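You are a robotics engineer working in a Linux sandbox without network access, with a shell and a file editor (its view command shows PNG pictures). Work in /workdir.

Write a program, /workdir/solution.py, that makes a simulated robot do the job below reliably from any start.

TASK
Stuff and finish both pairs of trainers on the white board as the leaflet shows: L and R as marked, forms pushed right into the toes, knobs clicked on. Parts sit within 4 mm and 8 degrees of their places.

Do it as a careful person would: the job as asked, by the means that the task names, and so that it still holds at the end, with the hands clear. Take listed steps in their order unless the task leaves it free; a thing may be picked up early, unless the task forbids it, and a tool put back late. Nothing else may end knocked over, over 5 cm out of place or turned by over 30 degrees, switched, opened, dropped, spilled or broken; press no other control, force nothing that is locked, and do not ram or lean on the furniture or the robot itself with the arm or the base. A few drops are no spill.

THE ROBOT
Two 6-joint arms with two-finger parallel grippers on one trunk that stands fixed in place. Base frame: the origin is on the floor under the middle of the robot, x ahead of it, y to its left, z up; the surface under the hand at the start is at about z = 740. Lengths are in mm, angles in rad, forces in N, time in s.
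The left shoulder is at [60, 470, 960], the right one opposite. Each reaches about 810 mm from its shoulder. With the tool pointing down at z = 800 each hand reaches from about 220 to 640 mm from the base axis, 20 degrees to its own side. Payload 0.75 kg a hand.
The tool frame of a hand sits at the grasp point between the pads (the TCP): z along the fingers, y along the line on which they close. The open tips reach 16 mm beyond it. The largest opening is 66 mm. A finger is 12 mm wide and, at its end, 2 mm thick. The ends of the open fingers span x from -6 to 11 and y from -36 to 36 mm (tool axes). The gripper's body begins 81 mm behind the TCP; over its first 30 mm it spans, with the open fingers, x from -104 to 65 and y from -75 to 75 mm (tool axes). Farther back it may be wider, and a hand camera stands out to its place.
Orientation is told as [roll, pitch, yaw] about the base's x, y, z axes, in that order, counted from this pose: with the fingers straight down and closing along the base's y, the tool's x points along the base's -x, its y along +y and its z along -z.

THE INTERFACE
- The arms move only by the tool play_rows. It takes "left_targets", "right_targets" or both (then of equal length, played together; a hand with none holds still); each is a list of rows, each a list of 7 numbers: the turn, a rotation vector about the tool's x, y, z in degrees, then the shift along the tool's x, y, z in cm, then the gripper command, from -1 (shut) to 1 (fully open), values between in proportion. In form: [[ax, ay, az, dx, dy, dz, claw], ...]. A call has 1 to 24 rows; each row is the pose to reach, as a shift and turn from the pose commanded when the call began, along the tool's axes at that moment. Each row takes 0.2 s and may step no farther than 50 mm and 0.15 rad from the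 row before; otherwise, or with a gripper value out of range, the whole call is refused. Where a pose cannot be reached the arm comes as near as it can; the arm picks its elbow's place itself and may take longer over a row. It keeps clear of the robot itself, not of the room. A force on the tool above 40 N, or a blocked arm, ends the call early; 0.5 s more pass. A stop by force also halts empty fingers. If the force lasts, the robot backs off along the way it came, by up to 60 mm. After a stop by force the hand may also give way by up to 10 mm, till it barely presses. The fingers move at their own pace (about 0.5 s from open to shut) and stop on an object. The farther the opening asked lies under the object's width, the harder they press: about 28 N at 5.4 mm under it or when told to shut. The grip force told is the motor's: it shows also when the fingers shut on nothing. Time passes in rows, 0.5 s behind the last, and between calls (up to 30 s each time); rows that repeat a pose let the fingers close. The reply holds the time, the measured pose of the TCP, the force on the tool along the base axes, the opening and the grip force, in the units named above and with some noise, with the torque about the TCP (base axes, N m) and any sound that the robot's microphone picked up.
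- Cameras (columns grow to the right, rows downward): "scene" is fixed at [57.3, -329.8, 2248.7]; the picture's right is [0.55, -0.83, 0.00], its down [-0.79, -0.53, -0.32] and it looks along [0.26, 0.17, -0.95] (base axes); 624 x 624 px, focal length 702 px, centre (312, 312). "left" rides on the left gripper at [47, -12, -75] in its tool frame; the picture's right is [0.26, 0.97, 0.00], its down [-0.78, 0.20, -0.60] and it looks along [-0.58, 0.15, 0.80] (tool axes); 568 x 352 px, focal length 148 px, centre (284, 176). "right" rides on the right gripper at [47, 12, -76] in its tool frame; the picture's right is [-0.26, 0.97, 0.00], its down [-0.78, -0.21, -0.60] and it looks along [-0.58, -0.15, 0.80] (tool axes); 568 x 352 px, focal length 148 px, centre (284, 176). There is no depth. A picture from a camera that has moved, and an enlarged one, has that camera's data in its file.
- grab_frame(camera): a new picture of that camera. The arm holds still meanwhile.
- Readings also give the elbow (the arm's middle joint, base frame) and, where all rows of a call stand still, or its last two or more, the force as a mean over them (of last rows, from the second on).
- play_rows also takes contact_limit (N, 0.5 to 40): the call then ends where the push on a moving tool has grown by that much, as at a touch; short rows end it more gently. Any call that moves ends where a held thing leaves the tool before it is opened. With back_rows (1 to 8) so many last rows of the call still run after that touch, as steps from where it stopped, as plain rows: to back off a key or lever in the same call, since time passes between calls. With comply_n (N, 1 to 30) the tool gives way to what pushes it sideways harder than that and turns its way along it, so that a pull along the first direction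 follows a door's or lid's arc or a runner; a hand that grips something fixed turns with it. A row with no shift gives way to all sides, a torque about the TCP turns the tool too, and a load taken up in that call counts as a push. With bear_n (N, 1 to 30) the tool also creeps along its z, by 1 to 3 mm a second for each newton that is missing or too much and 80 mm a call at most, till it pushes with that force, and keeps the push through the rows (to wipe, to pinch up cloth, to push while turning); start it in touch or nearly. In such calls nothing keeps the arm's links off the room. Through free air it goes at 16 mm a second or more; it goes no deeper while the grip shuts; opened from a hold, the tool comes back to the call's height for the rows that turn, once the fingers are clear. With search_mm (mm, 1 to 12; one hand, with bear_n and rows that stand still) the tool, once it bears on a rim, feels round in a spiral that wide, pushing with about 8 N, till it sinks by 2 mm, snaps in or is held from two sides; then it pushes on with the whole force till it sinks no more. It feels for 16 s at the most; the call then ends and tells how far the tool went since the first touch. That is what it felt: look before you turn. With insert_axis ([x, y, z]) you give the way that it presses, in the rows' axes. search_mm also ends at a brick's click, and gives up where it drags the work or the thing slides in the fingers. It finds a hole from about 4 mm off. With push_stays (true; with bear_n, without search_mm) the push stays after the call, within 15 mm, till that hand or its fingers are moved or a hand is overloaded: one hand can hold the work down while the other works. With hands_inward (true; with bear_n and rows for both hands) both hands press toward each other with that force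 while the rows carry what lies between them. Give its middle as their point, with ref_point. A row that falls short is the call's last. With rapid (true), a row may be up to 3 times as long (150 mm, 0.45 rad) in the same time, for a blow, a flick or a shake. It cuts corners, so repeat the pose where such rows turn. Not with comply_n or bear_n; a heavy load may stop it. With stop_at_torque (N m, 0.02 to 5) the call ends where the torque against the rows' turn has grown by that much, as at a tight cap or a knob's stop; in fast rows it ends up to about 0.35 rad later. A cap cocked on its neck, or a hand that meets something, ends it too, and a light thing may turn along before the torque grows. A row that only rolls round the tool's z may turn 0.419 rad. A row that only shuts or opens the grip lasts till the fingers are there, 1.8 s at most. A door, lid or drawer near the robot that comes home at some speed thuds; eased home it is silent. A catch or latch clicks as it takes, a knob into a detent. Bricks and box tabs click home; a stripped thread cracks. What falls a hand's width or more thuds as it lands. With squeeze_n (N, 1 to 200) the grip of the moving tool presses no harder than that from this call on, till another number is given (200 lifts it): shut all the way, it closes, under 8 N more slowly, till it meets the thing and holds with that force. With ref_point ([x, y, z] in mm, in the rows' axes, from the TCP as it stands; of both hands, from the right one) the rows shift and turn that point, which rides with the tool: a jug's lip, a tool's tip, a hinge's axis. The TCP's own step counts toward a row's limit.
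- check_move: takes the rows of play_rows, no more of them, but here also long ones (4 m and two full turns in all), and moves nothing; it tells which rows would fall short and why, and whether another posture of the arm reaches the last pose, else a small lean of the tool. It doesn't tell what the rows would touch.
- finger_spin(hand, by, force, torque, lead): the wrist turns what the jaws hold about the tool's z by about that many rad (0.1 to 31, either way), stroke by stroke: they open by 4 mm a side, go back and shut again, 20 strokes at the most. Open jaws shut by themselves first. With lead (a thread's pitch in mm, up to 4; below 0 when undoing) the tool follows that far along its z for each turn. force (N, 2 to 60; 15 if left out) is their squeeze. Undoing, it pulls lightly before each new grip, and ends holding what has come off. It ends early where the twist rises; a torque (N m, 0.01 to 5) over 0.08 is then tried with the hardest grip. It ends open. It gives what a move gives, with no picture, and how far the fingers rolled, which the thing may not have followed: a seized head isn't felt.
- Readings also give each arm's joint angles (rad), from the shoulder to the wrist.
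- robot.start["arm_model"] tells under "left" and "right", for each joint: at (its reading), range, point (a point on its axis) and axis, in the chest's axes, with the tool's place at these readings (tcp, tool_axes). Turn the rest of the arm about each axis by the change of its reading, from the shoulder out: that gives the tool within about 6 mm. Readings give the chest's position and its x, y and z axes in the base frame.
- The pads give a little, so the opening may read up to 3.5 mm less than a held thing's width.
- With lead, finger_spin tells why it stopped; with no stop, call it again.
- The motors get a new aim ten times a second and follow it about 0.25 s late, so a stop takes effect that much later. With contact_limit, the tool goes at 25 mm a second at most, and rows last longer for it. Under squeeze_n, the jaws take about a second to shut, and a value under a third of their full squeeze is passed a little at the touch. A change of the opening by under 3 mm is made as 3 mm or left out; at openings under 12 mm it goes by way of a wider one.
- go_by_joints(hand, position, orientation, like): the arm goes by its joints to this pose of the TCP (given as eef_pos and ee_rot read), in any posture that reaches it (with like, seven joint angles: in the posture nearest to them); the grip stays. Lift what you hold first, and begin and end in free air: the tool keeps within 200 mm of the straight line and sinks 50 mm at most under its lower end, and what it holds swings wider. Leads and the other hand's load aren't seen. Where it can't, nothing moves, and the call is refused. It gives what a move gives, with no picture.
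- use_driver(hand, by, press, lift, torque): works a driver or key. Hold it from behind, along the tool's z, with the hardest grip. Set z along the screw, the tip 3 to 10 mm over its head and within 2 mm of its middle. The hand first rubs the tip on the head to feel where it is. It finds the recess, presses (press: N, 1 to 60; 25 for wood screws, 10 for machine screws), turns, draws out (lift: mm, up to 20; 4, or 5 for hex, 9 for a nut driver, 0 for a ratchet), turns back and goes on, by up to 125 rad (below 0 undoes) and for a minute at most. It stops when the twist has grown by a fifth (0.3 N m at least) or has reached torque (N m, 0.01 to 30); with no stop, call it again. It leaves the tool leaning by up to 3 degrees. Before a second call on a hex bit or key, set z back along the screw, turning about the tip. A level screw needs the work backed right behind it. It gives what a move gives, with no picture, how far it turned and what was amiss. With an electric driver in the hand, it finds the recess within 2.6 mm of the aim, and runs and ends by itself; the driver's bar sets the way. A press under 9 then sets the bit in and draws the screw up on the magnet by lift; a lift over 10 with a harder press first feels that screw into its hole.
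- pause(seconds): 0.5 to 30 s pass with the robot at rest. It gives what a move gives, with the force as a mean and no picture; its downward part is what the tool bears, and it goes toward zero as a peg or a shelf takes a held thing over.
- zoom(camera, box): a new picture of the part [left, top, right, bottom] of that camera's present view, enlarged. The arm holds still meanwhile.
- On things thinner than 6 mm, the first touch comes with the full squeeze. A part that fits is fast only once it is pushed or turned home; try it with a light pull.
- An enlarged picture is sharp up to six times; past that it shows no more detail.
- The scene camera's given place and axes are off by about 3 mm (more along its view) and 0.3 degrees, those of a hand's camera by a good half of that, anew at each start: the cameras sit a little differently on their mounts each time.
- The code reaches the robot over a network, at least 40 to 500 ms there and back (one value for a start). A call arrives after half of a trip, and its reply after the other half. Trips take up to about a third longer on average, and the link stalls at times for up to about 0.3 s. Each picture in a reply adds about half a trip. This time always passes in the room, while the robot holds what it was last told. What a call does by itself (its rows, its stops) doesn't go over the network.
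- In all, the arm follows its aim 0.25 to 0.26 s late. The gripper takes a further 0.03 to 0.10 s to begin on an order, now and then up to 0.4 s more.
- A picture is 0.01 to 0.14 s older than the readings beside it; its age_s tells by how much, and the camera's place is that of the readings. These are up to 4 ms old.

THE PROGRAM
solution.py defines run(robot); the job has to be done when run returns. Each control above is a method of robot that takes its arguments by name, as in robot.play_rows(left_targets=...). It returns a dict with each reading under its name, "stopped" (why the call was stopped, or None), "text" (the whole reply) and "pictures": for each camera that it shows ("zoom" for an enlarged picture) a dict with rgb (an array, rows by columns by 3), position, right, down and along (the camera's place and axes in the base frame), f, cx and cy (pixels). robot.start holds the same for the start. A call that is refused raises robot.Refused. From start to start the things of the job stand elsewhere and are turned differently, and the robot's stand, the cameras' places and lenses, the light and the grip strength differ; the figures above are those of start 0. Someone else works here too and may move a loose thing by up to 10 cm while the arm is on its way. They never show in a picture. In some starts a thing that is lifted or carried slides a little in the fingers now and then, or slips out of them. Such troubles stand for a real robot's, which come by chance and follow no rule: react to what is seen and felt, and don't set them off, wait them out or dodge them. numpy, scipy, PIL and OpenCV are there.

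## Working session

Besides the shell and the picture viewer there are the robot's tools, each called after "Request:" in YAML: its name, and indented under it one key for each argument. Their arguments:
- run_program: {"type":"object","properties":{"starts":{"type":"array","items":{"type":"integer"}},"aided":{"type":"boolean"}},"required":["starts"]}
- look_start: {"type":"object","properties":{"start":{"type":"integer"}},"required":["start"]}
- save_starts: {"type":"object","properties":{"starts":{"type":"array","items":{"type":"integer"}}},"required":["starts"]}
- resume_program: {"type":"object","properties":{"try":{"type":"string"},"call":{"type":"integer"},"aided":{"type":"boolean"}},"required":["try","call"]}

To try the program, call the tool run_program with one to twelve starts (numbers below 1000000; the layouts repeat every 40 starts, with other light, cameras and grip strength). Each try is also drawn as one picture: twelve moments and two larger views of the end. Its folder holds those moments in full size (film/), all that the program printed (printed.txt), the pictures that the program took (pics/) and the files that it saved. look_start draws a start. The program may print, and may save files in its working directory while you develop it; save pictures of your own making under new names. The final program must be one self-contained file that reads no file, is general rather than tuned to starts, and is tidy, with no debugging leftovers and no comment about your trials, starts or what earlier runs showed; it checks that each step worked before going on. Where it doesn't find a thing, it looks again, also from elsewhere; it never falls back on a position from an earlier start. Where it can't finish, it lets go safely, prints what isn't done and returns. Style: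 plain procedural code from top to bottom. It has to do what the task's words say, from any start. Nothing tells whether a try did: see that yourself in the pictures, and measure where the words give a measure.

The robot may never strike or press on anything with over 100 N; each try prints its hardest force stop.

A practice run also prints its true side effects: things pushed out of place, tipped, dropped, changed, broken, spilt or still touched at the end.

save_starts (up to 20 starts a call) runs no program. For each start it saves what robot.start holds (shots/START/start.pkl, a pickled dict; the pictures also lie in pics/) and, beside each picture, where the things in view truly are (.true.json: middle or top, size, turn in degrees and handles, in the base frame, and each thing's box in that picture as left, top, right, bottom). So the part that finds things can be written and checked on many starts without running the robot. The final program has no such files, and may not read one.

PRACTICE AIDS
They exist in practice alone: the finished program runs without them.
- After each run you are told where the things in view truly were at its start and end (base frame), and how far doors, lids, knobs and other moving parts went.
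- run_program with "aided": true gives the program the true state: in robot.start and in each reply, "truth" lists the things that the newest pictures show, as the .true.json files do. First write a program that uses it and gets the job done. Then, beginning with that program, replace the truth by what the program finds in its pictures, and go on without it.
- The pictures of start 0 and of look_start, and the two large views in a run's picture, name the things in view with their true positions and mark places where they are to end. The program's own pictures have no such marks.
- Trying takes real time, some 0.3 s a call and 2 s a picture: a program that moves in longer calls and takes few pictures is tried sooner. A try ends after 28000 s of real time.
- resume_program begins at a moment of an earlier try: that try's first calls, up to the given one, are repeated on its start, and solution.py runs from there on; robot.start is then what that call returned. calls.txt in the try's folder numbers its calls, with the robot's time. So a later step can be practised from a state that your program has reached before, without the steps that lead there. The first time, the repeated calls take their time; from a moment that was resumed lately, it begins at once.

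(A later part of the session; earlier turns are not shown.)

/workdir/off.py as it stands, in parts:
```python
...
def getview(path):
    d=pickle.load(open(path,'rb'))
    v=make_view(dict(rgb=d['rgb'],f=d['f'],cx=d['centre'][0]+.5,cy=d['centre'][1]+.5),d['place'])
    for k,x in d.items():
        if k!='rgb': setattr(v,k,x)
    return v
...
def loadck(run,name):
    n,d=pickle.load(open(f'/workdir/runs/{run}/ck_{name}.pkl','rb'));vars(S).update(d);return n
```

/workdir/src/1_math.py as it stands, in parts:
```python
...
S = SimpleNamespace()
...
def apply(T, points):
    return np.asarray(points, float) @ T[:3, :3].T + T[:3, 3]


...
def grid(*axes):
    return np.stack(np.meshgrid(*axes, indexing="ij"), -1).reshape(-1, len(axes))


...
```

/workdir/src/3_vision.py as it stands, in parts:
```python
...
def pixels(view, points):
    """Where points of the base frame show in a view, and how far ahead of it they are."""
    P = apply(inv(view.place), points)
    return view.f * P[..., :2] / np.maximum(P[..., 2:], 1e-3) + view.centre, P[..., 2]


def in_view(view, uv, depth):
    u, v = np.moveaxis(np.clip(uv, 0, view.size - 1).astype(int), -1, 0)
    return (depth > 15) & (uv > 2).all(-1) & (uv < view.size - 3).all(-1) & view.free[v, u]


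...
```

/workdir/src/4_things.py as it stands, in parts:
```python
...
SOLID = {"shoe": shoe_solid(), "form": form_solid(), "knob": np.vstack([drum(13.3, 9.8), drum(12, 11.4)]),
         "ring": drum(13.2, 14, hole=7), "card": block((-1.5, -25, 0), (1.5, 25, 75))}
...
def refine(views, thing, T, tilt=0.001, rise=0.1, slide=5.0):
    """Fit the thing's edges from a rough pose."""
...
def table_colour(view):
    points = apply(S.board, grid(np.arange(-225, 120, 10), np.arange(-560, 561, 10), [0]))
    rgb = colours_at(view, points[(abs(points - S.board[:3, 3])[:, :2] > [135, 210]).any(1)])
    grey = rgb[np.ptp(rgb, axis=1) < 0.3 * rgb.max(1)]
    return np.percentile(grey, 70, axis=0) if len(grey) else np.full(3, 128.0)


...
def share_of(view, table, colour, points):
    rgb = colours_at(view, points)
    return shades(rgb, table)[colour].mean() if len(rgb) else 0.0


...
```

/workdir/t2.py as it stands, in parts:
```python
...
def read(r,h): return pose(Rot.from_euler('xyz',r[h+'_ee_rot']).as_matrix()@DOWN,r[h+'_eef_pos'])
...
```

```bash
cd /workdir; cat src/4_things.py
```

```text
# ---------------------------------------------------------------- the things
# Each kind has a solid (points on its surface) and a model that gives its edges for a view.

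POST = np.array([41.4, 0, 77.6])
DISC = pose(ry(0.23), (79.6, 0, 53.9))
LABEL = np.array([-14.2, 0, 71.5])
LACES = (((16, 24, 63.2), (15.9, 14.4, 66.8), (13.8, 1.8, 68.9), (9.3, -14.7, 69.1), (6, -27, 63.9)),
         ((5.9, 27, 63.9), (4.1, 15.7, 68.6), (-0.3, -3.7, 70), (-2.6, -15.3, 69.4), (-4.1, -27, 64.3)),
         ((36.5, 11, 65.2), (30.8, 24.6, 62.4), (25.4, 29.2, 61.2), (14.7, 31.6, 61.4), (4.9, 31.6, 64.2)))
HINGE = np.array([22.0, 0, 63])
KNOB_ON = 69.2
OUTWARD = {"L": 1, "R": -1}
CARD_IN_STAND = 5.0


def block(low, high, step=2.0):
    return grid(*[np.linspace(a, b, int((b - a) / step) + 2) for a, b in zip(low, high)])


def drum(radius, height, centre=(0, 0, 0), hole=0.0):
    r, a, z = grid(np.linspace(hole, radius, 8), np.arange(48) * np.pi / 24, (0, height)).T
    return np.c_[r * np.cos(a), r * np.sin(a), z] + centre


def shoe_solid():
    stations = [-105, -100, -90, -75, -55, -30, -10, 20, 45, 77, 97, 107, 111]
    x, u = grid(np.arange(-105, 111.1, 2), np.linspace(-1, 1, 41)).T
    y = u * np.interp(x, stations, [2, 15, 27, 35, 37.5, 35, 33.5, 38, 40, 35, 24, 14, 2])
    z = np.interp(x, stations, [40, 70, 81, 77, 65, 64, 72, 68, 63, 54, 46, 38, 30]) * (1 - 0.4 * u ** 12)
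    collar = (x < -18) & (np.minimum((x + 45) / 44, 0) ** 2 + (y / 30) ** 2 < 1)
    return np.vstack([np.c_[x, y, np.where(collar, 19, z)], np.c_[x, y, 0 * z],
                      block((-111, -7, 90), (-96, 7, 94)), drum(10.3, 15.6, POST - [0, 0, 15.6])])


def form_solid():
    stations = [-51, -40, -25, -10, 5, 20, 32, 42, 48, 51]
    x, a = grid(np.r_[np.arange(-51, 44, 2.5), 44:51.1], np.linspace(0, np.pi, 41)).T
    w = np.interp(x, stations, [17.6, 20.9, 25.2, 27.4, 27.5, 25.9, 22.8, 17.4, 10, 1.5])
    h = np.interp(x, stations, [31, 33, 31.5, 28.8, 24.7, 20, 15, 10, 7, 6.5])
    return np.vstack([np.c_[x, (w - 1) * np.sign(np.cos(a)) * abs(np.cos(a)) ** 0.5, 6.3 + (h - 6.3) * np.sin(a) ** 3],
                      np.c_[x, w * np.cos(a), 0 * x], np.c_[x, w * np.sign(np.cos(a)), 0 * x + 5]])


SOLID = {"shoe": shoe_solid(), "form": form_solid(), "knob": np.vstack([drum(13.3, 9.8), drum(12, 11.4)]),
         "ring": drum(13.2, 14, hole=7), "card": block((-1.5, -25, 0), (1.5, 25, 75))}
STAND = np.vstack([block((-18, -32, 0), (18, 32, 4)), block((-7, -30, 4), (7, 30, 19))]) - [0, 0, CARD_IN_STAND]


def outline(view, T, points, sign=1, channel=LIGHT):
    """The edges where a convex solid ends in a view."""
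    uv = pixels(view, apply(T, points))[0].astype(np.float32)
    ring = cv2.convexHull(uv, returnPoints=False)[::-sign, 0]
    ring = np.r_[ring, ring[0]]
    along = np.r_[0, np.cumsum(norm(np.diff(uv[ring], axis=0)))]
    return chain(resample(points[ring], along, np.linspace(0, along[-1], 65)), 1e3, channel)


def unhidden(view, T, edges, solid):
    """The edges that a convex part of the same thing does not cover."""
    hull = cv2.convexHull(pixels(view, apply(T, solid))[0].astype(np.float32))
    return edges[[cv2.pointPolygonTest(hull, tuple(uv), False) < 0 for uv in pixels(view, apply(T, edges[:, :3]))[0]]]


def lace_edges(laces):
    """Both sides of light laces and of their mirror images."""
    middle = np.vstack([chain(np.array(lace) * [1, side, 1], 9) for lace in laces for side in (1, -1)])
    across = np.c_[0.6 * np.cross([0, 0, 1], middle[:, 3:6]), np.zeros((len(middle), 4))]
    return np.vstack([middle + across, (middle - across) * [1, 1, 1, -1, -1, -1, 1]])


CORD = lace_edges(LACES[2:])
TONGUE = np.vstack([lace_edges(LACES[:2]), polygon(rectangle(*LABEL[:2], 3.25, 6), LABEL[2], 2, -1, BLUE)])


def shoe_edges(shoe, view, T):
    aside = {"L": -1.6, "R": 1.6}.get(shoe.side, 0)
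    marks = np.vstack([moved(shift(y=aside) @ DISC, circle(np.zeros(3), 10.1, 32, -1)), CORD,
                       moved(nudge(np.r_[0, shoe.lift, 0, 0, 0, 0], HINGE), TONGUE)])
    if shoe.knob:
        knob = SOLID["knob"] + [POST[0], 0, KNOB_ON]
        return np.vstack([unhidden(view, T, marks, 1.15 * knob - 0.15 * POST), outline(view, T, knob, -1)[::2]])
    return np.vstack([unhidden(view, T, marks, drum(12, 16, POST - [0, 0, 16])),
                      circle(POST, 5.86, 24, -1, RED), circle(POST, 2.3, 8, 1, RED)])


def form_edges():
    """The arch of a form's back and its skirts, as they show against a lit insole and against a shaded one."""
    half = np.array([(17.2, 0), (16.3, 3), (13.6, 13), (11.3, 21), (9.1, 26), (6.5, 28.4)])
    arch = chain(np.c_[np.full(12, -49.7), np.r_[half, half[::-1] * [-1, 1]]], 2.0)
    side = np.array([(-49.7, 17.7, 0), (-40, 20.9, 0), (-32, 23.2, 0)])
    skirts = np.vstack([chain(side * [1, -1, 1], 1.3), chain(side[::-1], 1.3)])
    return np.vstack([arch, skirts]), np.vstack([arch[arch[:, 2] < 24] * [1, 1, 1, -1, -1, -1, 1], skirts])


def faint_form(view, shoe):
    """The form's pose by edges of either sense, as they show on a partly shaded insole; None if they are weak."""
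    x, y, yaw = grid(np.arange(30, 53, 0.6), np.arange(-9, 9.1, 0.6), np.arange(-6, 7, 2)).T
    poses = flat(x, y, yaw * DEG, 19)
    score = np.log1p(abs(steps_across(view, form_edges()[0], shoe.pose @ poses, 1)) / 2).mean(1) - 0.002 * yaw ** 2
    return poses[score.argmax()] if score.max() > 1.8 else None


def form_in(view, shoe):
    """The form's pose in the toe of a shoe, seen from behind; None if it does not show."""
    view.channels[LIGHT] = 60 * np.log(cv2.GaussianBlur(view.rgb[..., 1:].sum(2), (0, 0), 1.2) + 10)
    poses, found = shoe.pose @ shift(*grid(np.arange(20, 54), np.arange(-8, 9), [19]).T), []
    for edges in form_edges():
        T = poses[rate(view, edges, poses, 2).argmax()]
        fit = align([view], lambda *_: edges, T, [1e-4, 1e-4, 0.08, 3, 3, 0.01], (9, 7, 5, 4, 4), apply(T, [-50, 0, 0]))
        found.append((rate(view, edges, fit.pose[None], 2)[0] * fits(fit), inv(shoe.pose) @ fit.pose))
    contrast, T = max(found, key=lambda f: f[0])
    return T if contrast > 0 else faint_form(view, shoe)


def edges_of(thing, view, T):
    if thing.kind == "shoe":
        return shoe_edges(thing, view, T)
    if thing.kind == "knob":
        if fineness(view, T[:3, 3]) < 3:
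            return circle([0, 0, 11.3], 12.4, 48, -1)
        top = circle([0, 0, 11.3], 12.0, 48, -1)
        near = top[:, :2] @ apply(inv(T), view.place[:3, 3])[:2] > 0
        return np.vstack([outline(view, T, SOLID["knob"], -1), top[near]])
    if thing.kind == "card":
        edges = outline(view, T, grid((-1.5, 1.5), (-25, 25), (0, 75)), -1, WARM)
        return edges[apply(T, edges[:, :3])[:, 2] > ground(T[:3, 3]) + 22]
    if thing.colour == "orange":
        edges = outline(view, T, SOLID["ring"], -1, WARM)
        return np.vstack([edges[edges[:, 2] > 13], circle([0, 0, 14], 4.8, 16, 1, WARM)])
    return outline(view, T, SOLID[thing.kind])


def new_thing(kind, T, colour=None, knob=False):
    return SimpleNamespace(kind=kind, pose=T, colour=colour, side=None, knob=knob, lift=0.0, placed=False,
                           misses=[], resets=0)


def known(kind, colour=None, side=None):
    return [t for t in S.things if t.kind == kind and colour in (None, t.colour) and side in (None, t.side)]


def lacking(kind, colour=None):
    """Whether there is one more such thing than is known."""
    fitted = {"form": len(S.stuffed), "knob": len(S.knobbed)}.get(kind, 0)
    return len(known(kind, colour)) + fitted < (1 if colour else {"ring": 2, "card": 1}.get(kind, 4))


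def add_thing(view, thing):
    S.things.append(thing)
    hide(view, solid_of(thing))


def forget(thing):
    S.things = [other for other in S.things if other is not thing]


def name_of(thing):
    return " ".join(word for word in (thing.colour, thing.side, thing.kind) if word)


def slot_pose():
    return S.board @ shift(SLOT, 0, BOARD_TOP)


def card_in_mouth(tip, back):
    """The card in the mouth of the slot, tipped about a lower corner and leaning back by so many degrees."""
    side, depth = np.copysign(1, tip), min(12 - 0.4 * abs(tip), 2 + 60 / max(back, 1))
    corner = S.board @ shift(SLOT + depth * np.tan(back * DEG) / 2, 0.1 * tip - 25 * side, SLOT_TOP - depth)
    return corner @ pose(rx(tip * DEG) @ ry(-back * DEG)) @ shift(y=25 * side)


def in_stand(thing):
    return thing.kind == "card" and norm((thing.pose - slot_pose())[:2, 3]) > 25


def solid_of(thing):
    """The thing's surface in the base frame, with a shoe's knob or the card's stand."""
    parts = [SOLID[thing.kind]] + [SOLID["knob"] + [POST[0], 0, KNOB_ON]] * thing.knob + [STAND] * int(in_stand(thing))
    return apply(thing.pose, np.vstack(parts))


# ---------------------------------------------------------------- finding things

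def fineness(view, p):
    """Pixels to a mm at a point."""
    return view.f / max(pixels(view, p)[1], 20)


def search(view, thing, start, radius, turn):
    """The thing's best rough pose within a radius and a turn of a start."""
    step = max(radius / 6, 1.0)
    steps = np.arange(-radius, radius + 0.1, step)
    slides = shift(*grid(steps, steps).T)
    pivot = apply(start, POST * (thing.kind == "shoe"))
    blur, found = int(np.clip(0.7 * step * fineness(view, pivot), 1.5, 8)), []
    for yaw in np.linspace(-turn, turn, 2 * int(turn / (0.05 if thing.kind == "shoe" else 0.1)) + 1):
        T = nudge(np.r_[0, 0, yaw, 0, 0, 0], pivot) @ start
        rating = rate(view, edges_of(thing, view, T), slides @ T, blur)
        found.append((rating.max(), slides[rating.argmax()] @ T))
    return max(found, key=lambda f: f[0])[1]


def refine(views, thing, T, tilt=0.001, rise=0.1, slide=5.0):
    """Fit the thing's edges from a rough pose."""
    pivot = apply(T, POST * (thing.kind == "shoe"))
    first = np.clip(3.5 * fineness(views[0], pivot), 4, 16)
    last = max(first / 3.5, 4 if thing.kind == "knob" else 2)
    turn = 1e-4 if thing.kind in ("knob", "ring") else 0.1
    return align(views, lambda view, T: edges_of(thing, view, T), T, [tilt, tilt, turn, slide, slide, rise],
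                 np.round(np.geomspace(first, last, 5)), pivot)


def fits(fit):
    return fit.share > 0.55 and fit.met >= 22


def match_shoe(view, shoe, radius, turn, tilt, rise):
    """The shoe's best fit near its pose. One that fits badly may ride on a rim, or a loose form may lift its tongue."""
    shoe.lift = 0.0
    first = refine([view], shoe, search(view, shoe, shoe.pose, radius, turn), tilt, rise)
    found = [(first.met, first, 0.0)]
    for roll in (0, -7, 7) if 0.25 < first.share < 0.7 else ():
        T = first.pose @ shift(*POST) @ pose(rx(roll * DEG)) @ shift(*-POST)
        for _ in range(5):
            fit = refine([view], shoe, T, 0.15, 8)
            found.append((fit.met * (0.85 if roll else 1), fit, 0.0))
            T = fit.pose
    if S.stuffed - S.pushes.keys() and not (first.share > 0.75 and sits_level(first.pose)):
        upright = flat(*shoe.pose[:2, 3], heading(shoe.pose), ground(shoe.pose[:3, 3]))
        for shoe.lift in np.arange(4, 45, 4) * DEG:
            fit = refine([view], shoe, search(view, shoe, upright, radius, turn), 0.01, 1)
            found.append((fit.met, fit, shoe.lift))
    _, fit, shoe.lift = max(found, key=lambda f: f[0])
    return fit


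def match_card(view, card, radius, turn):
    """The card's best fit. It can lean in its stand and in the slot, and hang in the mouth of the slot."""
    if in_stand(card):
        upright = flat(*card.pose[:2, 3], heading(card.pose), ground(card.pose[:3, 3]) + CARD_IN_STAND)
        down, starts = search(view, card, upright, radius, turn), []
    else:
        down, starts = slot_pose(), [card.pose, *[card_in_mouth(*way) for way in grid((-12, -4, 4, 12), (10, 20, 30))]]
    starts += [down @ pose(ry(lean * DEG)) for lean in (0, -4.5, 4.5)]
    return max((refine([view], card, T, 0.05, 2) for T in starts), key=lambda fit: fit.met)


def locate(view, thing, radius):
    """Correct a thing's pose from a view. A shoe's marks tell whether it is tilted or rides on a rim."""
    shoe, turn = thing.kind == "shoe", 0.02 * radius * (thing.kind not in ("knob", "ring"))
    if thing.kind == "card":
        fit = match_card(view, thing, radius, turn)
    elif shoe:
        fit = match_shoe(view, thing, radius, turn, 0.05, 4)
    else:
        fit = refine([view], thing, search(view, thing, thing.pose, radius, turn), 0.004, 0.3)
    if fits(fit) and (thing.kind == "card" or shoe and not sits_level(fit.pose)):
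        thing.pose = fit.pose
    elif fits(fit):
        level = flat(*fit.pose[:2, 3], heading(fit.pose), ground(fit.pose[:3, 3]) if shoe else thing.pose[2, 3])
        thing.pose = refine([view], thing, level, 1e-4, 0.01).pose
    return fits(fit)


def sits_level(T):
    return T[2, 2] > np.cos(1.5 * DEG) and abs(T[2, 3] - ground(T[:3, 3])) < 2.2


def colours_at(view, points):
    uv, depth = pixels(view, points)
    u, v = np.clip(uv, 0, view.size - 1).round().astype(int).T
    return view.rgb[v, u][in_view(view, uv, depth)]


def shades(rgb, table):
    """How much each pixel has of the colours that tell the things apart, from 0 to 1."""
    r, g, b = np.moveaxis(rgb / table + 0.03, -1, 0)
    warm, reddish = (r - b) / (r + b), (r - g) / (r + g)
    levels = dict(black=-1.25 * np.log(np.maximum(r, b)) * (g < 1.5 * r), orange=np.minimum(warm - 0.2, reddish - 0.14) / 0.08 * (r > 0.5),
                  yellow=np.minimum(warm - 0.2, 0.17 - reddish) / 0.08 * (r > 0.4), red=(reddish - 0.1) / 0.25,
                  blue=((b - g) / (b + g) - 0.08) / 0.15, white=0.4 + 0.6 * np.log(np.minimum(g, b)))
    return {name: np.clip(level, 0, 1) for name, level in levels.items()}


def table_colour(view):
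    points = apply(S.board, grid(np.arange(-225, 120, 10), np.arange(-560, 561, 10), [0]))
    rgb = colours_at(view, points[(abs(points - S.board[:3, 3])[:, :2] > [135, 210]).any(1)])
    grey = rgb[np.ptp(rgb, axis=1) < 0.3 * rgb.max(1)]
    return np.percentile(grey, 70, axis=0) if len(grey) else np.full(3, 128.0)


def round_mean(level, inner, outer):
    r = norm(grid(np.arange(-outer, outer + 1), np.arange(-outer, outer + 1))).reshape(2 * outer + 1, -1)
    ring = ((r >= inner) & (r <= outer)).astype(np.float32)
    return cv2.filter2D(level.astype(np.float32), -1, ring / ring.sum())


def seeds(view, table, height, colour, inside, outside, least):
    """Places on the table where a ring of a colour at some height stands out from the ring around it, best first."""
    rgb, valid, points = from_above(view, S.board @ shift(30, 0, height), (270, 620), 1.0)
    level = shades(rgb, table)[colour] * valid
    score = round_mean(level, *inside) - round_mean(level, *outside)
    peaks = (score > least) & (score == cv2.dilate(score, np.ones((25, 25)))) & valid
    kept = []
    for p in points[peaks][np.argsort(-score[peaks])]:
        if len(kept) < 12 and all(norm(p - other) > 18 for other in kept):
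            kept.append(p)
    return kept


def ground(p):
    """The height on which a small thing would lie at a place."""
    x, y, _ = apply(inv(S.board), p)
    in_bay = np.hypot(max(abs(x) - 68, 0), min(abs(y - np.array(BAY_Y)))) < 42
    return TABLE + (0 if abs(x) > 128 or abs(y) > 202 else BAY_FLOOR if in_bay else BOARD_TOP)


def on_ground(view, seed, height):
    """Slide a seed along its ray to that height over the ground, and give the ground there."""
    eye = view.place[:3, 3]
    z = ground(eye + (seed - eye) * (eye[2] - TABLE - BAY_FLOOR - height) / (eye[2] - seed[2]))
    return *(eye + (seed - eye) * (eye[2] - z - height) / (eye[2] - seed[2]))[:2], z


def share_of(view, table, colour, points):
    rgb = colours_at(view, points)
    return shades(rgb, table)[colour].mean() if len(rgb) else 0.0


def read_side(view, T):
    """The letter on a shoe's disc, or None if it is not clear."""
    scores = {}
    for side, aside in (("L", -1.6), ("R", 1.6)):
        rgb, _, _ = from_above(view, T @ shift(y=aside) @ DISC, (8, 8), 0.25)
        drawing = np.ones((53, 53), np.float32)
        for i, xy in enumerate(GLYPH[side]):
            cv2.fillPoly(drawing, [np.round(26 - 1.32 * xy[:, ::-1]).astype(np.int32)], i)
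        drawing = cv2.GaussianBlur(drawing, (0, 0), 2)[:, 4:-4]
        scores[side] = cv2.matchTemplate(np.ascontiguousarray(rgb[..., 1]), drawing, cv2.TM_CCOEFF_NORMED).max()
    return max(scores, key=scores.get) if abs(scores["L"] - scores["R"]) > 0.15 else None


def find_shoes(view, table, knob):
    """Add the shoes that show in a view, by the red top of the post or by the knob on it."""
    spot = ("white", (0, 10), (15, 18), 0.25) if knob else ("red", (3, 5), (7, 9), 0.3)
    for seed in seeds(view, table, POST[2], *spot):
        x, y, z = on_ground(view, seed, POST[2])
        poses = flat(x, y, np.arange(90) * np.pi / 45, z) @ shift(-POST[0])
        marks = np.array([share_of(view, table, "white", apply(T @ DISC, drum(9, 0)[-96::4]))
                          + share_of(view, table, "blue", apply(T, LABEL + block((-2, -4, 0), (2, 4, 0)))) for T in poses])
        peaks = np.flatnonzero(marks == maximum_filter1d(marks, 11, mode="wrap"))
        shoes = [new_thing("shoe", poses[k], knob=knob) for k in peaks[np.argsort(-marks[peaks])[:3]]]
        found = [(match_shoe(view, shoe, *((12, 0.25) if knob else (3, 0.1)), 0.01, 1), shoe) for shoe in shoes]
        fit, shoe = max(found, key=lambda f: f[0].met)
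        if fit.share > 0.6 and fit.met > 35:
            vamp = apply(fit.pose, grid((58, 64, 70), (-18, -14, 14, 18), [54]))
            shoe.colour = "orange" if share_of(view, table, "orange", vamp) > 0.6 else "black"
            shoe.side = read_side(view, fit.pose)
            shoe.pose = refine([view], shoe, fit.pose, 0.01, 1).pose
            if shoe.side and not known("shoe", shoe.colour, shoe.side):
                add_thing(view, shoe)


# kind, colour, height of the spot, rings inside and outside, least contrast, search radius and turn
SPOTS = (("card", "yellow", 50, (0, 8), (40, 42), 0.1, 30, np.pi / 2),
         ("form", "black", 15, (0, 22), (58, 60), 0.3, 24, np.pi),
         ("ring", "orange", 8, (6, 11), (22, 24), 0.4, 8, 0),
         ("ring", "black", 8, (6, 11), (22, 24), 0.2, 8, 0),
         ("knob", "white", 11.5, (0, 10), (14, 16), 0.06, 4, 0))


def looks_right(view, table, thing, fit, colour):
    """Whether a fitted thing shows its edges and its colour."""
    points = SOLID[thing.kind] * [0.8, 0.8, 1]
    top = apply(fit.pose, points[points[:, 2] > 0.7 * points[:, 2].max() - 15 * (thing.kind == "form")])
    share = share_of(view, table, colour, top)
    edges = edges_of(thing, view, fit.pose)
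    contrast = rate(view, edges, fit.pose[None], 2)[0] * len(edges) / max(fit.shown, 1)
    return fits(fit) and share > (0.3 if colour in ("white", "black") else 0.5) and (colour != "white" or contrast > 19)


def find_loose(view):
    """Add the things that are lacking and show in a view."""
    table = table_colour(view)
    for thing in S.things:
        hide(view, solid_of(thing))
    for knob in (False, True):
        if lacking("shoe") and (S.knobbed or not knob):
            find_shoes(view, table, knob)
    for points in fixtures():
        hide(view, points)
    for kind, colour, height, inside, outside, least, radius, turn in SPOTS:
        own_colour = colour if kind == "ring" else None
        for seed in seeds(view, table, height, colour, inside, outside, least) if lacking(kind, own_colour) else []:
            if not lacking(kind, own_colour) or not in_view(view, *pixels(view, seed)):
                continue
            x, y, z = on_ground(view, seed, height)
            thing = new_thing(kind, flat(x, y, 0, z + CARD_IN_STAND * (kind == "card")), own_colour)
            fit = refine([view], thing, search(view, thing, thing.pose, radius, turn))
            if kind == "form":
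                turned = search(view, thing, fit.pose @ pose(rz(np.pi)), 12, 0.2)
                fit = max(fit, refine([view], thing, turned), key=lambda f: f.met)
            if kind == "card" and not fits(fit):
                thing.pose = fit.pose
                fit = match_card(view, thing, 8, 0.2)
            if looks_right(view, table, thing, fit, colour):
                thing.pose = fit.pose
                add_thing(view, thing)


def fixtures():
    """The leaflet, the slot and the bays' colour patches, which are not to be taken for loose things."""
    return [apply(S.board, points) for points in (
        np.vstack([grid([135], (-320, 320), [0]), grid((260, 360), (-320, 320), (0, 290))]),
        grid((110, 128), (-32, 32), (16, 32)), *[grid((-60, -8), (y - 16, y + 16), [FLOOR]) for y in BAY_Y])]
```

```bash
cd /workdir; cat off.py | head -40; cat sh.py; python3 sh.py 1 1.6 084_start327/v0046
```

```text
"offline helper: loads the real code"
import pickle,glob,json,sys
import util
for f in sorted(glob.glob('/workdir/src/*.py')): exec(compile(open(f).read(),f,'exec'))
np.set_printoptions(precision=2,suppress=True,linewidth=200)
def getview(path):
    d=pickle.load(open(path,'rb'))
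    v=make_view(dict(rgb=d['rgb'],f=d['f'],cx=d['centre'][0]+.5,cy=d['centre'][1]+.5),d['place'])
    for k,x in d.items():
        if k!='rgb': setattr(v,k,x)
    return v
def views(run,tag='*'): return [getview(p) for p in sorted(glob.glob(f'/workdir/runs/{run}/v*_{tag}.pkl'))]
def img(v,g=0.7,mask=False):
    im=(255*(v.rgb/255)**g).astype(np.uint8)
    if mask: im[~v.free]=im[~v.free]//2+np.array([90,0,0],np.uint8)
    return im
def draw(im,v,P,col=(255,255,0),r=0,k=1):
    uv,d=pixels(v,np.asarray(P)[...,:3].reshape(-1,3))
    for (a,b),z in zip(uv,d):
        if z>5 and abs(a)<3000 and abs(b)<3000: cv2.circle(im,(int(round((a+.5)*k-.5)),int(round((b+.5)*k-.5))),r,col,-1)
    return im
def show(T):
    return '(%.1f %.1f %.1f | %s)' % (*T[:3, 3], np.round(Rotation.from_matrix(T[:3, :3]).as_euler('xyz', degrees=True), 1))
def true_pose(t):
    return flat(*t['centre'][:2], (t['yaw'] + 90) * DEG, t['foot_top_z'][0])
def loadck(run,name):
    n,d=pickle.load(open(f'/workdir/runs/{run}/ck_{name}.pkl','rb'));vars(S).update(d);return n
"python3 sh.py cols scale RUN/vNNNN ... : sheet of kept views"
exec(open('/workdir/off.py').read())
ims=[]
for a in sys.argv[3:]:
  for p in sorted(glob.glob(f'/workdir/runs/{a}*.pkl')):
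    v=getview(p); im=img(v,.6,mask='-m' in a)
    if im.shape[0]>400: im=cv2.resize(im,(568,568),interpolation=cv2.INTER_AREA)[108:460]
    ims.append(cv2.putText(im.copy(),p.split('/')[-2][4:]+' '+p.split('/')[-1][1:-4],(4,16),0,.55,(255,255,0),1))
util.sheet(ims,'/workdir/w/a.png',int(sys.argv[1]),float(sys.argv[2]))
```

View /workdir/w/a.png

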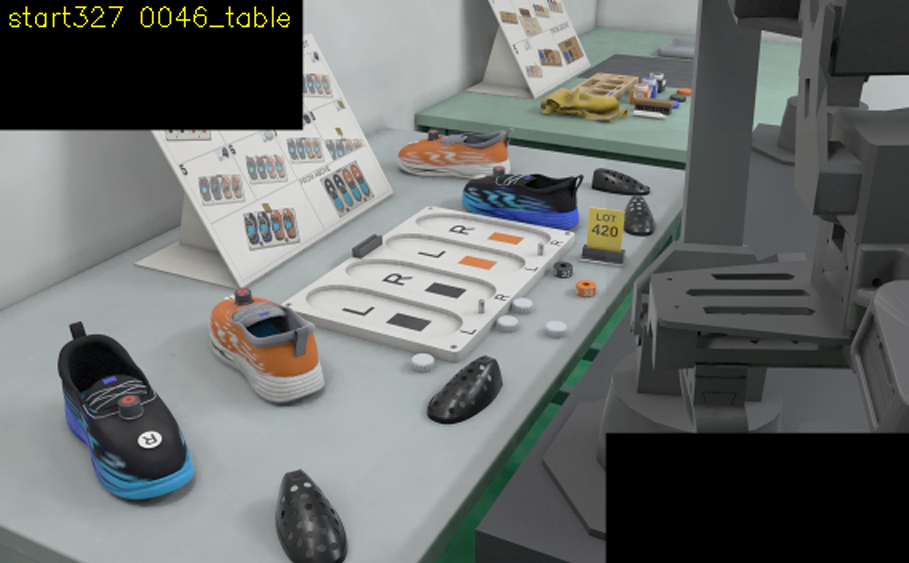

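```bash
cd /workdir; cat > t130.py <<'EOF'
exec(open('/workdir/off.py').read())
import os
P=SOLID['shoe']; up=P[(P[:,2]>40)&(P[:,2]<80)&(P[:,0]>-95)][::7]
rows=[]
for d in sorted(glob.glob('runs/0[78]*_start*')):
    run=d.split('/')[1]
    if not os.path.exists(d+'/ck_01.pkl'): continue
    try: n=loadck(run,'01')
    except Exception as e: continue
    for p in sorted(glob.glob(d+'/v*_table.pkl'))[:1]+sorted(glob.glob(d+'/v*_lookout.pkl'))[:6]:
        if int(p.split('/')[-1][1:5])>n: continue
        v=getview(p); 
        v0=v
        table=table_colour(v)
        for t in S.things:
            if t.kind!='shoe': continue
            pts=apply(t.pose,up)
            # undo hiding
            v.free=np.ones_like(v.free) if 'lookout' in p else (v.rgb.sum(2)>0)
            if in_view(v,*pixels(v,pts)).mean()<0.5: continue
            f=refine([v],t,t.pose,0.01,1)
            if not (f.share>0.6 and f.met>35): continue
            vamp=apply(t.pose, grid((58, 64, 70), (-18, -14, 14, 18), [54]))
            rows.append((t.colour,share_of(v,table,'orange',pts),share_of(v,table,'black',pts),share_of(v,table,'orange',vamp),p))
for c in ('black','orange'):
    r=[x for x in rows if x[0]==c]; a=np.array([x[1:4] for x in r])
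    print(c,len(r)); print(np.percentile(a,[0,1,5,50,95,99,100],axis=0).T)
for x in sorted([x for x in rows if x[0]=='black'],key=lambda x:-x[1])[:6]: print(x[0],np.round(x[1:4],2),x[4])
for x in sorted([x for x in rows if x[0]=='orange'],key=lambda x:x[1])[:6]: print(x[0],np.round(x[1:4],2),x[4])
EOF
timeout 500 python3 t130.py
```

```text
Traceback (most recent call last):
  File "/workdir/t130.py", line 21, in <module>
    f=refine([v],t,t.pose,0.01,1)
  File "/workdir/src/4_things.py", line 211, in refine
    return align(views, lambda view, T: edges_of(thing, view, T), T, [tilt, tilt, turn, slide, slide, rise],
  File "/workdir/src/3_vision.py", line 187, in align
    shapes = [model(view, T) for view in views]
              ~~~~~^^^^^^^^^
  File "/workdir/src/4_things.py", line 211, in <lambda>
    return align(views, lambda view, T: edges_of(thing, view, T), T, [tilt, tilt, turn, slide, slide, rise],
                                        ~~~~~~~~^^^^^^^^^^^^^^^^
  File "/workdir/src/4_things.py", line 119, in edges_of
    return shoe_edges(thing, view, T)
  File "/workdir/src/4_things.py", line 80, in shoe_edges
    moved(nudge(np.r_[0, shoe.lift, 0, 0, 0, 0], HINGE), TONGUE)])
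                         ^^^^^^^^^
AttributeError: 'types.SimpleNamespace' object has no attribute 'lift'
```

```bash
cd /workdir; grep -v "fingers" runs/084_start414/log.txt | cut -c1-240 | awk '/STEP 18/{f=1} f' | head -70
```

```text
[630] STEP 18 bring_near (2,) cpu 39
[630]  leg orange L shoe cost 6.7 right 28 to (-60.0 -313.0 0.0 @90.0) 
[635]   sight orange L shoe True 93/108 (3.7 -50.7 8.0 @0.5)  moved [-0.1  0.3] 
[641]   held width 18.7 q [ 0.13  0.85  1.04  0.8   1.61 -2.11] 
[644]   let go dp [0.3 0.3 0.2] dr [-0.6  0.2 -0.3] 18.7
[647]   sight orange L shoe True 90/107 (-60.7 -314.0 -0.0 @89.5)  moved [-0.7 -1. ] 
[647] CHECKPOINT 19 call 647 clock 1040.1
[647] STEP 19 put_form (2,) cpu 46
[647]  leg form cost 3.0 right 0 to (-60.8 -329.0 73.0 @89.5) 
[650]   sight form True 29/44 (-185.0 -447.8 -0.0 @85.4)  moved [ 0.4 -1.2] 
[658]   held width 54.1 q [ 0.24  0.53  1.41 -0.03  1.24 -1.33] 
[659]   sight orange L shoe True 103/124 (-60.0 -313.9 -0.0 @89.8)  moved [0.6 0.1] 
[663]   let go dp [-1.5 -1.9  1.7] dr [-0.2  0.1 -0.2] 54.1
[665] CHECKPOINT 20 call 665 clock 1071.1
[665] STEP 20 drag_form (2,) cpu 47
[668]   sight orange L shoe True 93/105 (-60.1 -314.1 -0.0 @89.9)  moved [-0.  -0.1] 
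[673]   sight orange L shoe True 83/91 (-60.0 -314.0 -0.0 @90.1)  moved [0.1 0.1] 
[678]   sight orange L shoe True 80/89 (-59.9 -313.8 -0.0 @90.4)  moved [0.  0.2] 
[683]   sight orange L shoe True 81/91 (-59.7 -313.7 -0.0 @90.3)  moved [0.2 0.1] 
[688]   sight orange L shoe True 82/90 (-59.4 -313.3 -0.0 @90.4)  moved [0.2 0.4] 
[693]   sight orange L shoe True 78/90 (-59.8 -312.9 -0.0 @90.1)  moved [-0.4  0.5] 
[698]   sight orange L shoe True 80/90 (-59.8 -312.3 -0.0 @90.1)  moved [0.  0.6] 
[703]   sight orange L shoe True 81/94 (-59.7 -312.1 -0.0 @90.1)  moved [0.2 0.1] 
[708]   sight orange L shoe True 82/91 (-59.8 -312.1 -0.0 @90.2)  moved [-0.1  0.1] 
[713]   sight orange L shoe True 80/91 (-59.3 -311.9 -0.0 @90.3)  moved [0.5 0.1] 
[721]   dragged -58.9,-3,51 -30.0,12,47 -59.3,-2,51 -30.5,9,47 -60.0,-3,51 -29.9,7,47 -58.1,-3,51 -30.1,5,48 -58.2,-2,51 -29.1,7,51 -59.3,-3,51 -42.1,0,52 -58.8,-3,51 -29.8,7,52 -59.1,-3,51 -29.9,7,52 -59.0,-2,50 -33.4,4,52 -58.6,-2,43 -56.
[721] CHECKPOINT 21 call 721 clock 1148.1
[721] STEP 21 push_form (2,) cpu 48
[723]   sight orange L shoe True 86/114 (-60.4 -312.7 -0.0 @91.3)  moved [-1.1 -0.7] 
[726]   sight orange L shoe True 71/77 (-60.4 -312.6 -0.0 @91.3)  moved [0.1 0.1] 
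[737]   sight orange L shoe True 89/114 (-60.8 -313.0 -0.0 @90.7)  moved [-0.4 -0.4] 
[741]   sight orange L shoe True 68/114 (-60.8 -311.5 -0.0 @91.2)  moved [-0.1  1.5] 
[742]   RESULT seen 41.1,0.2,0.1 
[742]   pushed False -43.9,0,43 -31.9,-1,26 -21.4,-3,27 -19.7,0,28 -18.8,-0,30 -15.8,2,32 -11.4,2,38 -14.2,1,38 -13.1,1,38 -20.9,-3,27 -19.3,-0,28 -18.4,-1,30 -15.4,1,32 -11.1,1,38 -13.8,1,38 -12.7,0,38 next [-11.6  -8.2  -0.3]
[745]   sight orange L shoe True 86/114 (-60.6 -312.6 -0.0 @90.6)  moved [ 0.3 -1.1] 
[748]   sight orange L shoe True 69/82 (-60.8 -312.8 -0.0 @90.7)  moved [-0.2 -0.2] 
[759]   sight orange L shoe True 86/114 (-60.7 -312.8 -0.0 @90.7)  moved [ 0.1 -0. ] 
[763]   sight orange L shoe True 69/114 (-60.6 -311.6 -0.0 @90.6)  moved [0.1 1.2] 
[764]   RESULT seen 46.2,2.1,1.8 
[764]   pushed True -45.0,-1,43 -32.5,-1,26 -21.5,0,26 -17.0,1,30 -12.3,-2,38 -10.3,0,40 -8.5,-1,42 -12.3,2,43 -10.5,-1,43 -21.5,0,26 -17.0,1,30 -12.3,-2,38 -10.3,0,40 -8.5,-1,42 -12.3,2,43 -10.5,-1,43 next [-9.6 -7.6 -3. ]
[764] CHECKPOINT 22 call 764 clock 1218.4
[764] STEP 22 seat_shoe (2,) cpu 49
[764]  leg orange L shoe cost 3.7 right 28 to (3.3 -50.0 8.0 @0.0) 
[766]   sight orange L shoe True 79/101 (-61.2 -312.5 -0.0 @90.2)  moved [-0.6 -0.9] 
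[772] Trouble: the right arm was stopped: stopped in row 7 (right hand): the held thing left the tool; the commanded pose is now the measured one
[772] RECOVER
[785] lookout [ 548.55 -243.83  740.  ] True
[787] lookout [ 548.73 -373.83  740.  ] True
[789] lookout [ 408.55 -244.03  740.  ] True
[791] lookout [ 548.36 -113.83  740.  ] True
[793] lookout [ 408.73 -374.03  740.  ] True
[795] lookout [ 668.55 -243.66  740.  ] True
[797] lookout [ 668.73 -373.66  740.  ] True
[797] lookout [ 668.36 -113.66  740.  ] False
[799] lookout [ 408.36 -114.03  740.  ] True
[801] lookout [ 548.92 -503.83  740.  ] True
[803] lookout [ 408.92 -504.03  740.  ] True
[805] lookout [ 668.92 -503.66  740.  ] True
[805] lookout [548.18  16.17 740.  ] False
[805] lookout [668.18  16.34 740.  ] False
[809] lookout [408.18  15.97 740.  ] True
[811] lookout [547.99 146.17 740.  ] True
[811] lookout [667.99 146.34 740.  ] False
[813] lookout [407.99 145.97 740.  ] True
[815] lookout [667.81 276.34 740.  ] True
[817] lookout [547.81 276.17 740.  ] True
[819] lookout [407.81 275.97 740.  ] True
[821] lookout [547.62 406.17 740.  ] True
[823] lookout [407.62 405.97 740.  ] True
[825] lookout [667.62 406.34 740.  ] True
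```

```bash
cd /workdir; sed -i "s/            if t.kind!='shoe': continue/            t.lift=0.0\n            if t.kind!='shoe': continue/" t130.py; timeout 500 python3 t130.py; sed -n '768,775p' runs/084_start414/calls.txt | cut -c1-300
```

```text
black 190
[[0.05 0.05 0.05 0.07 0.1  0.11 0.28]
 [0.41 0.66 0.7  0.78 0.82 0.84 0.85]
 [0.   0.   0.   0.   0.08 0.19 0.5 ]]
orange 192
[[0.27 0.31 0.34 0.45 0.49 0.5  0.51]
 [0.3  0.31 0.33 0.41 0.5  0.53 0.54]
 [0.5  0.83 0.87 1.   1.   1.   1.  ]]
black [0.28 0.41 0.5 ] runs/084_start327/v0046_table.pkl
black [0.11 0.77 0.  ] runs/072_start127/v0045_table.pkl
black [0.11 0.77 0.  ] runs/075_start161/v0043_table.pkl
black [0.11 0.79 0.  ] runs/081_start326/v0046_table.pkl
black [0.11 0.79 0.  ] runs/084_start366/v0046_table.pkl
black [0.11 0.76 0.  ] runs/075_start166/v0046_table.pkl
orange [0.27 0.41 0.5 ] runs/082_start327/v0046_table.pkl
orange [0.31 0.42 0.83] runs/080_start20/v0045_table.pkl
orange [0.31 0.46 0.91] runs/084_start327/v0046_table.pkl
orange [0.31 0.44 0.84] runs/082_start327/v0046_table.pkl
orange [0.32 0.43 0.83] runs/072_start132/v0046_table.pkl
orange [0.32 0.42 0.93] runs/079_start245/v0045_table.pkl
768 1224.8 s play_rows
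769 1226.3 s play_rows
770 1227.9 s play_rows
771 1229.3 s play_rows
772 1231.8 s play_rows
773 1237.5 s play_rows
774 1238.5 s play_rows
775 1239.3 s go_by_joints
```

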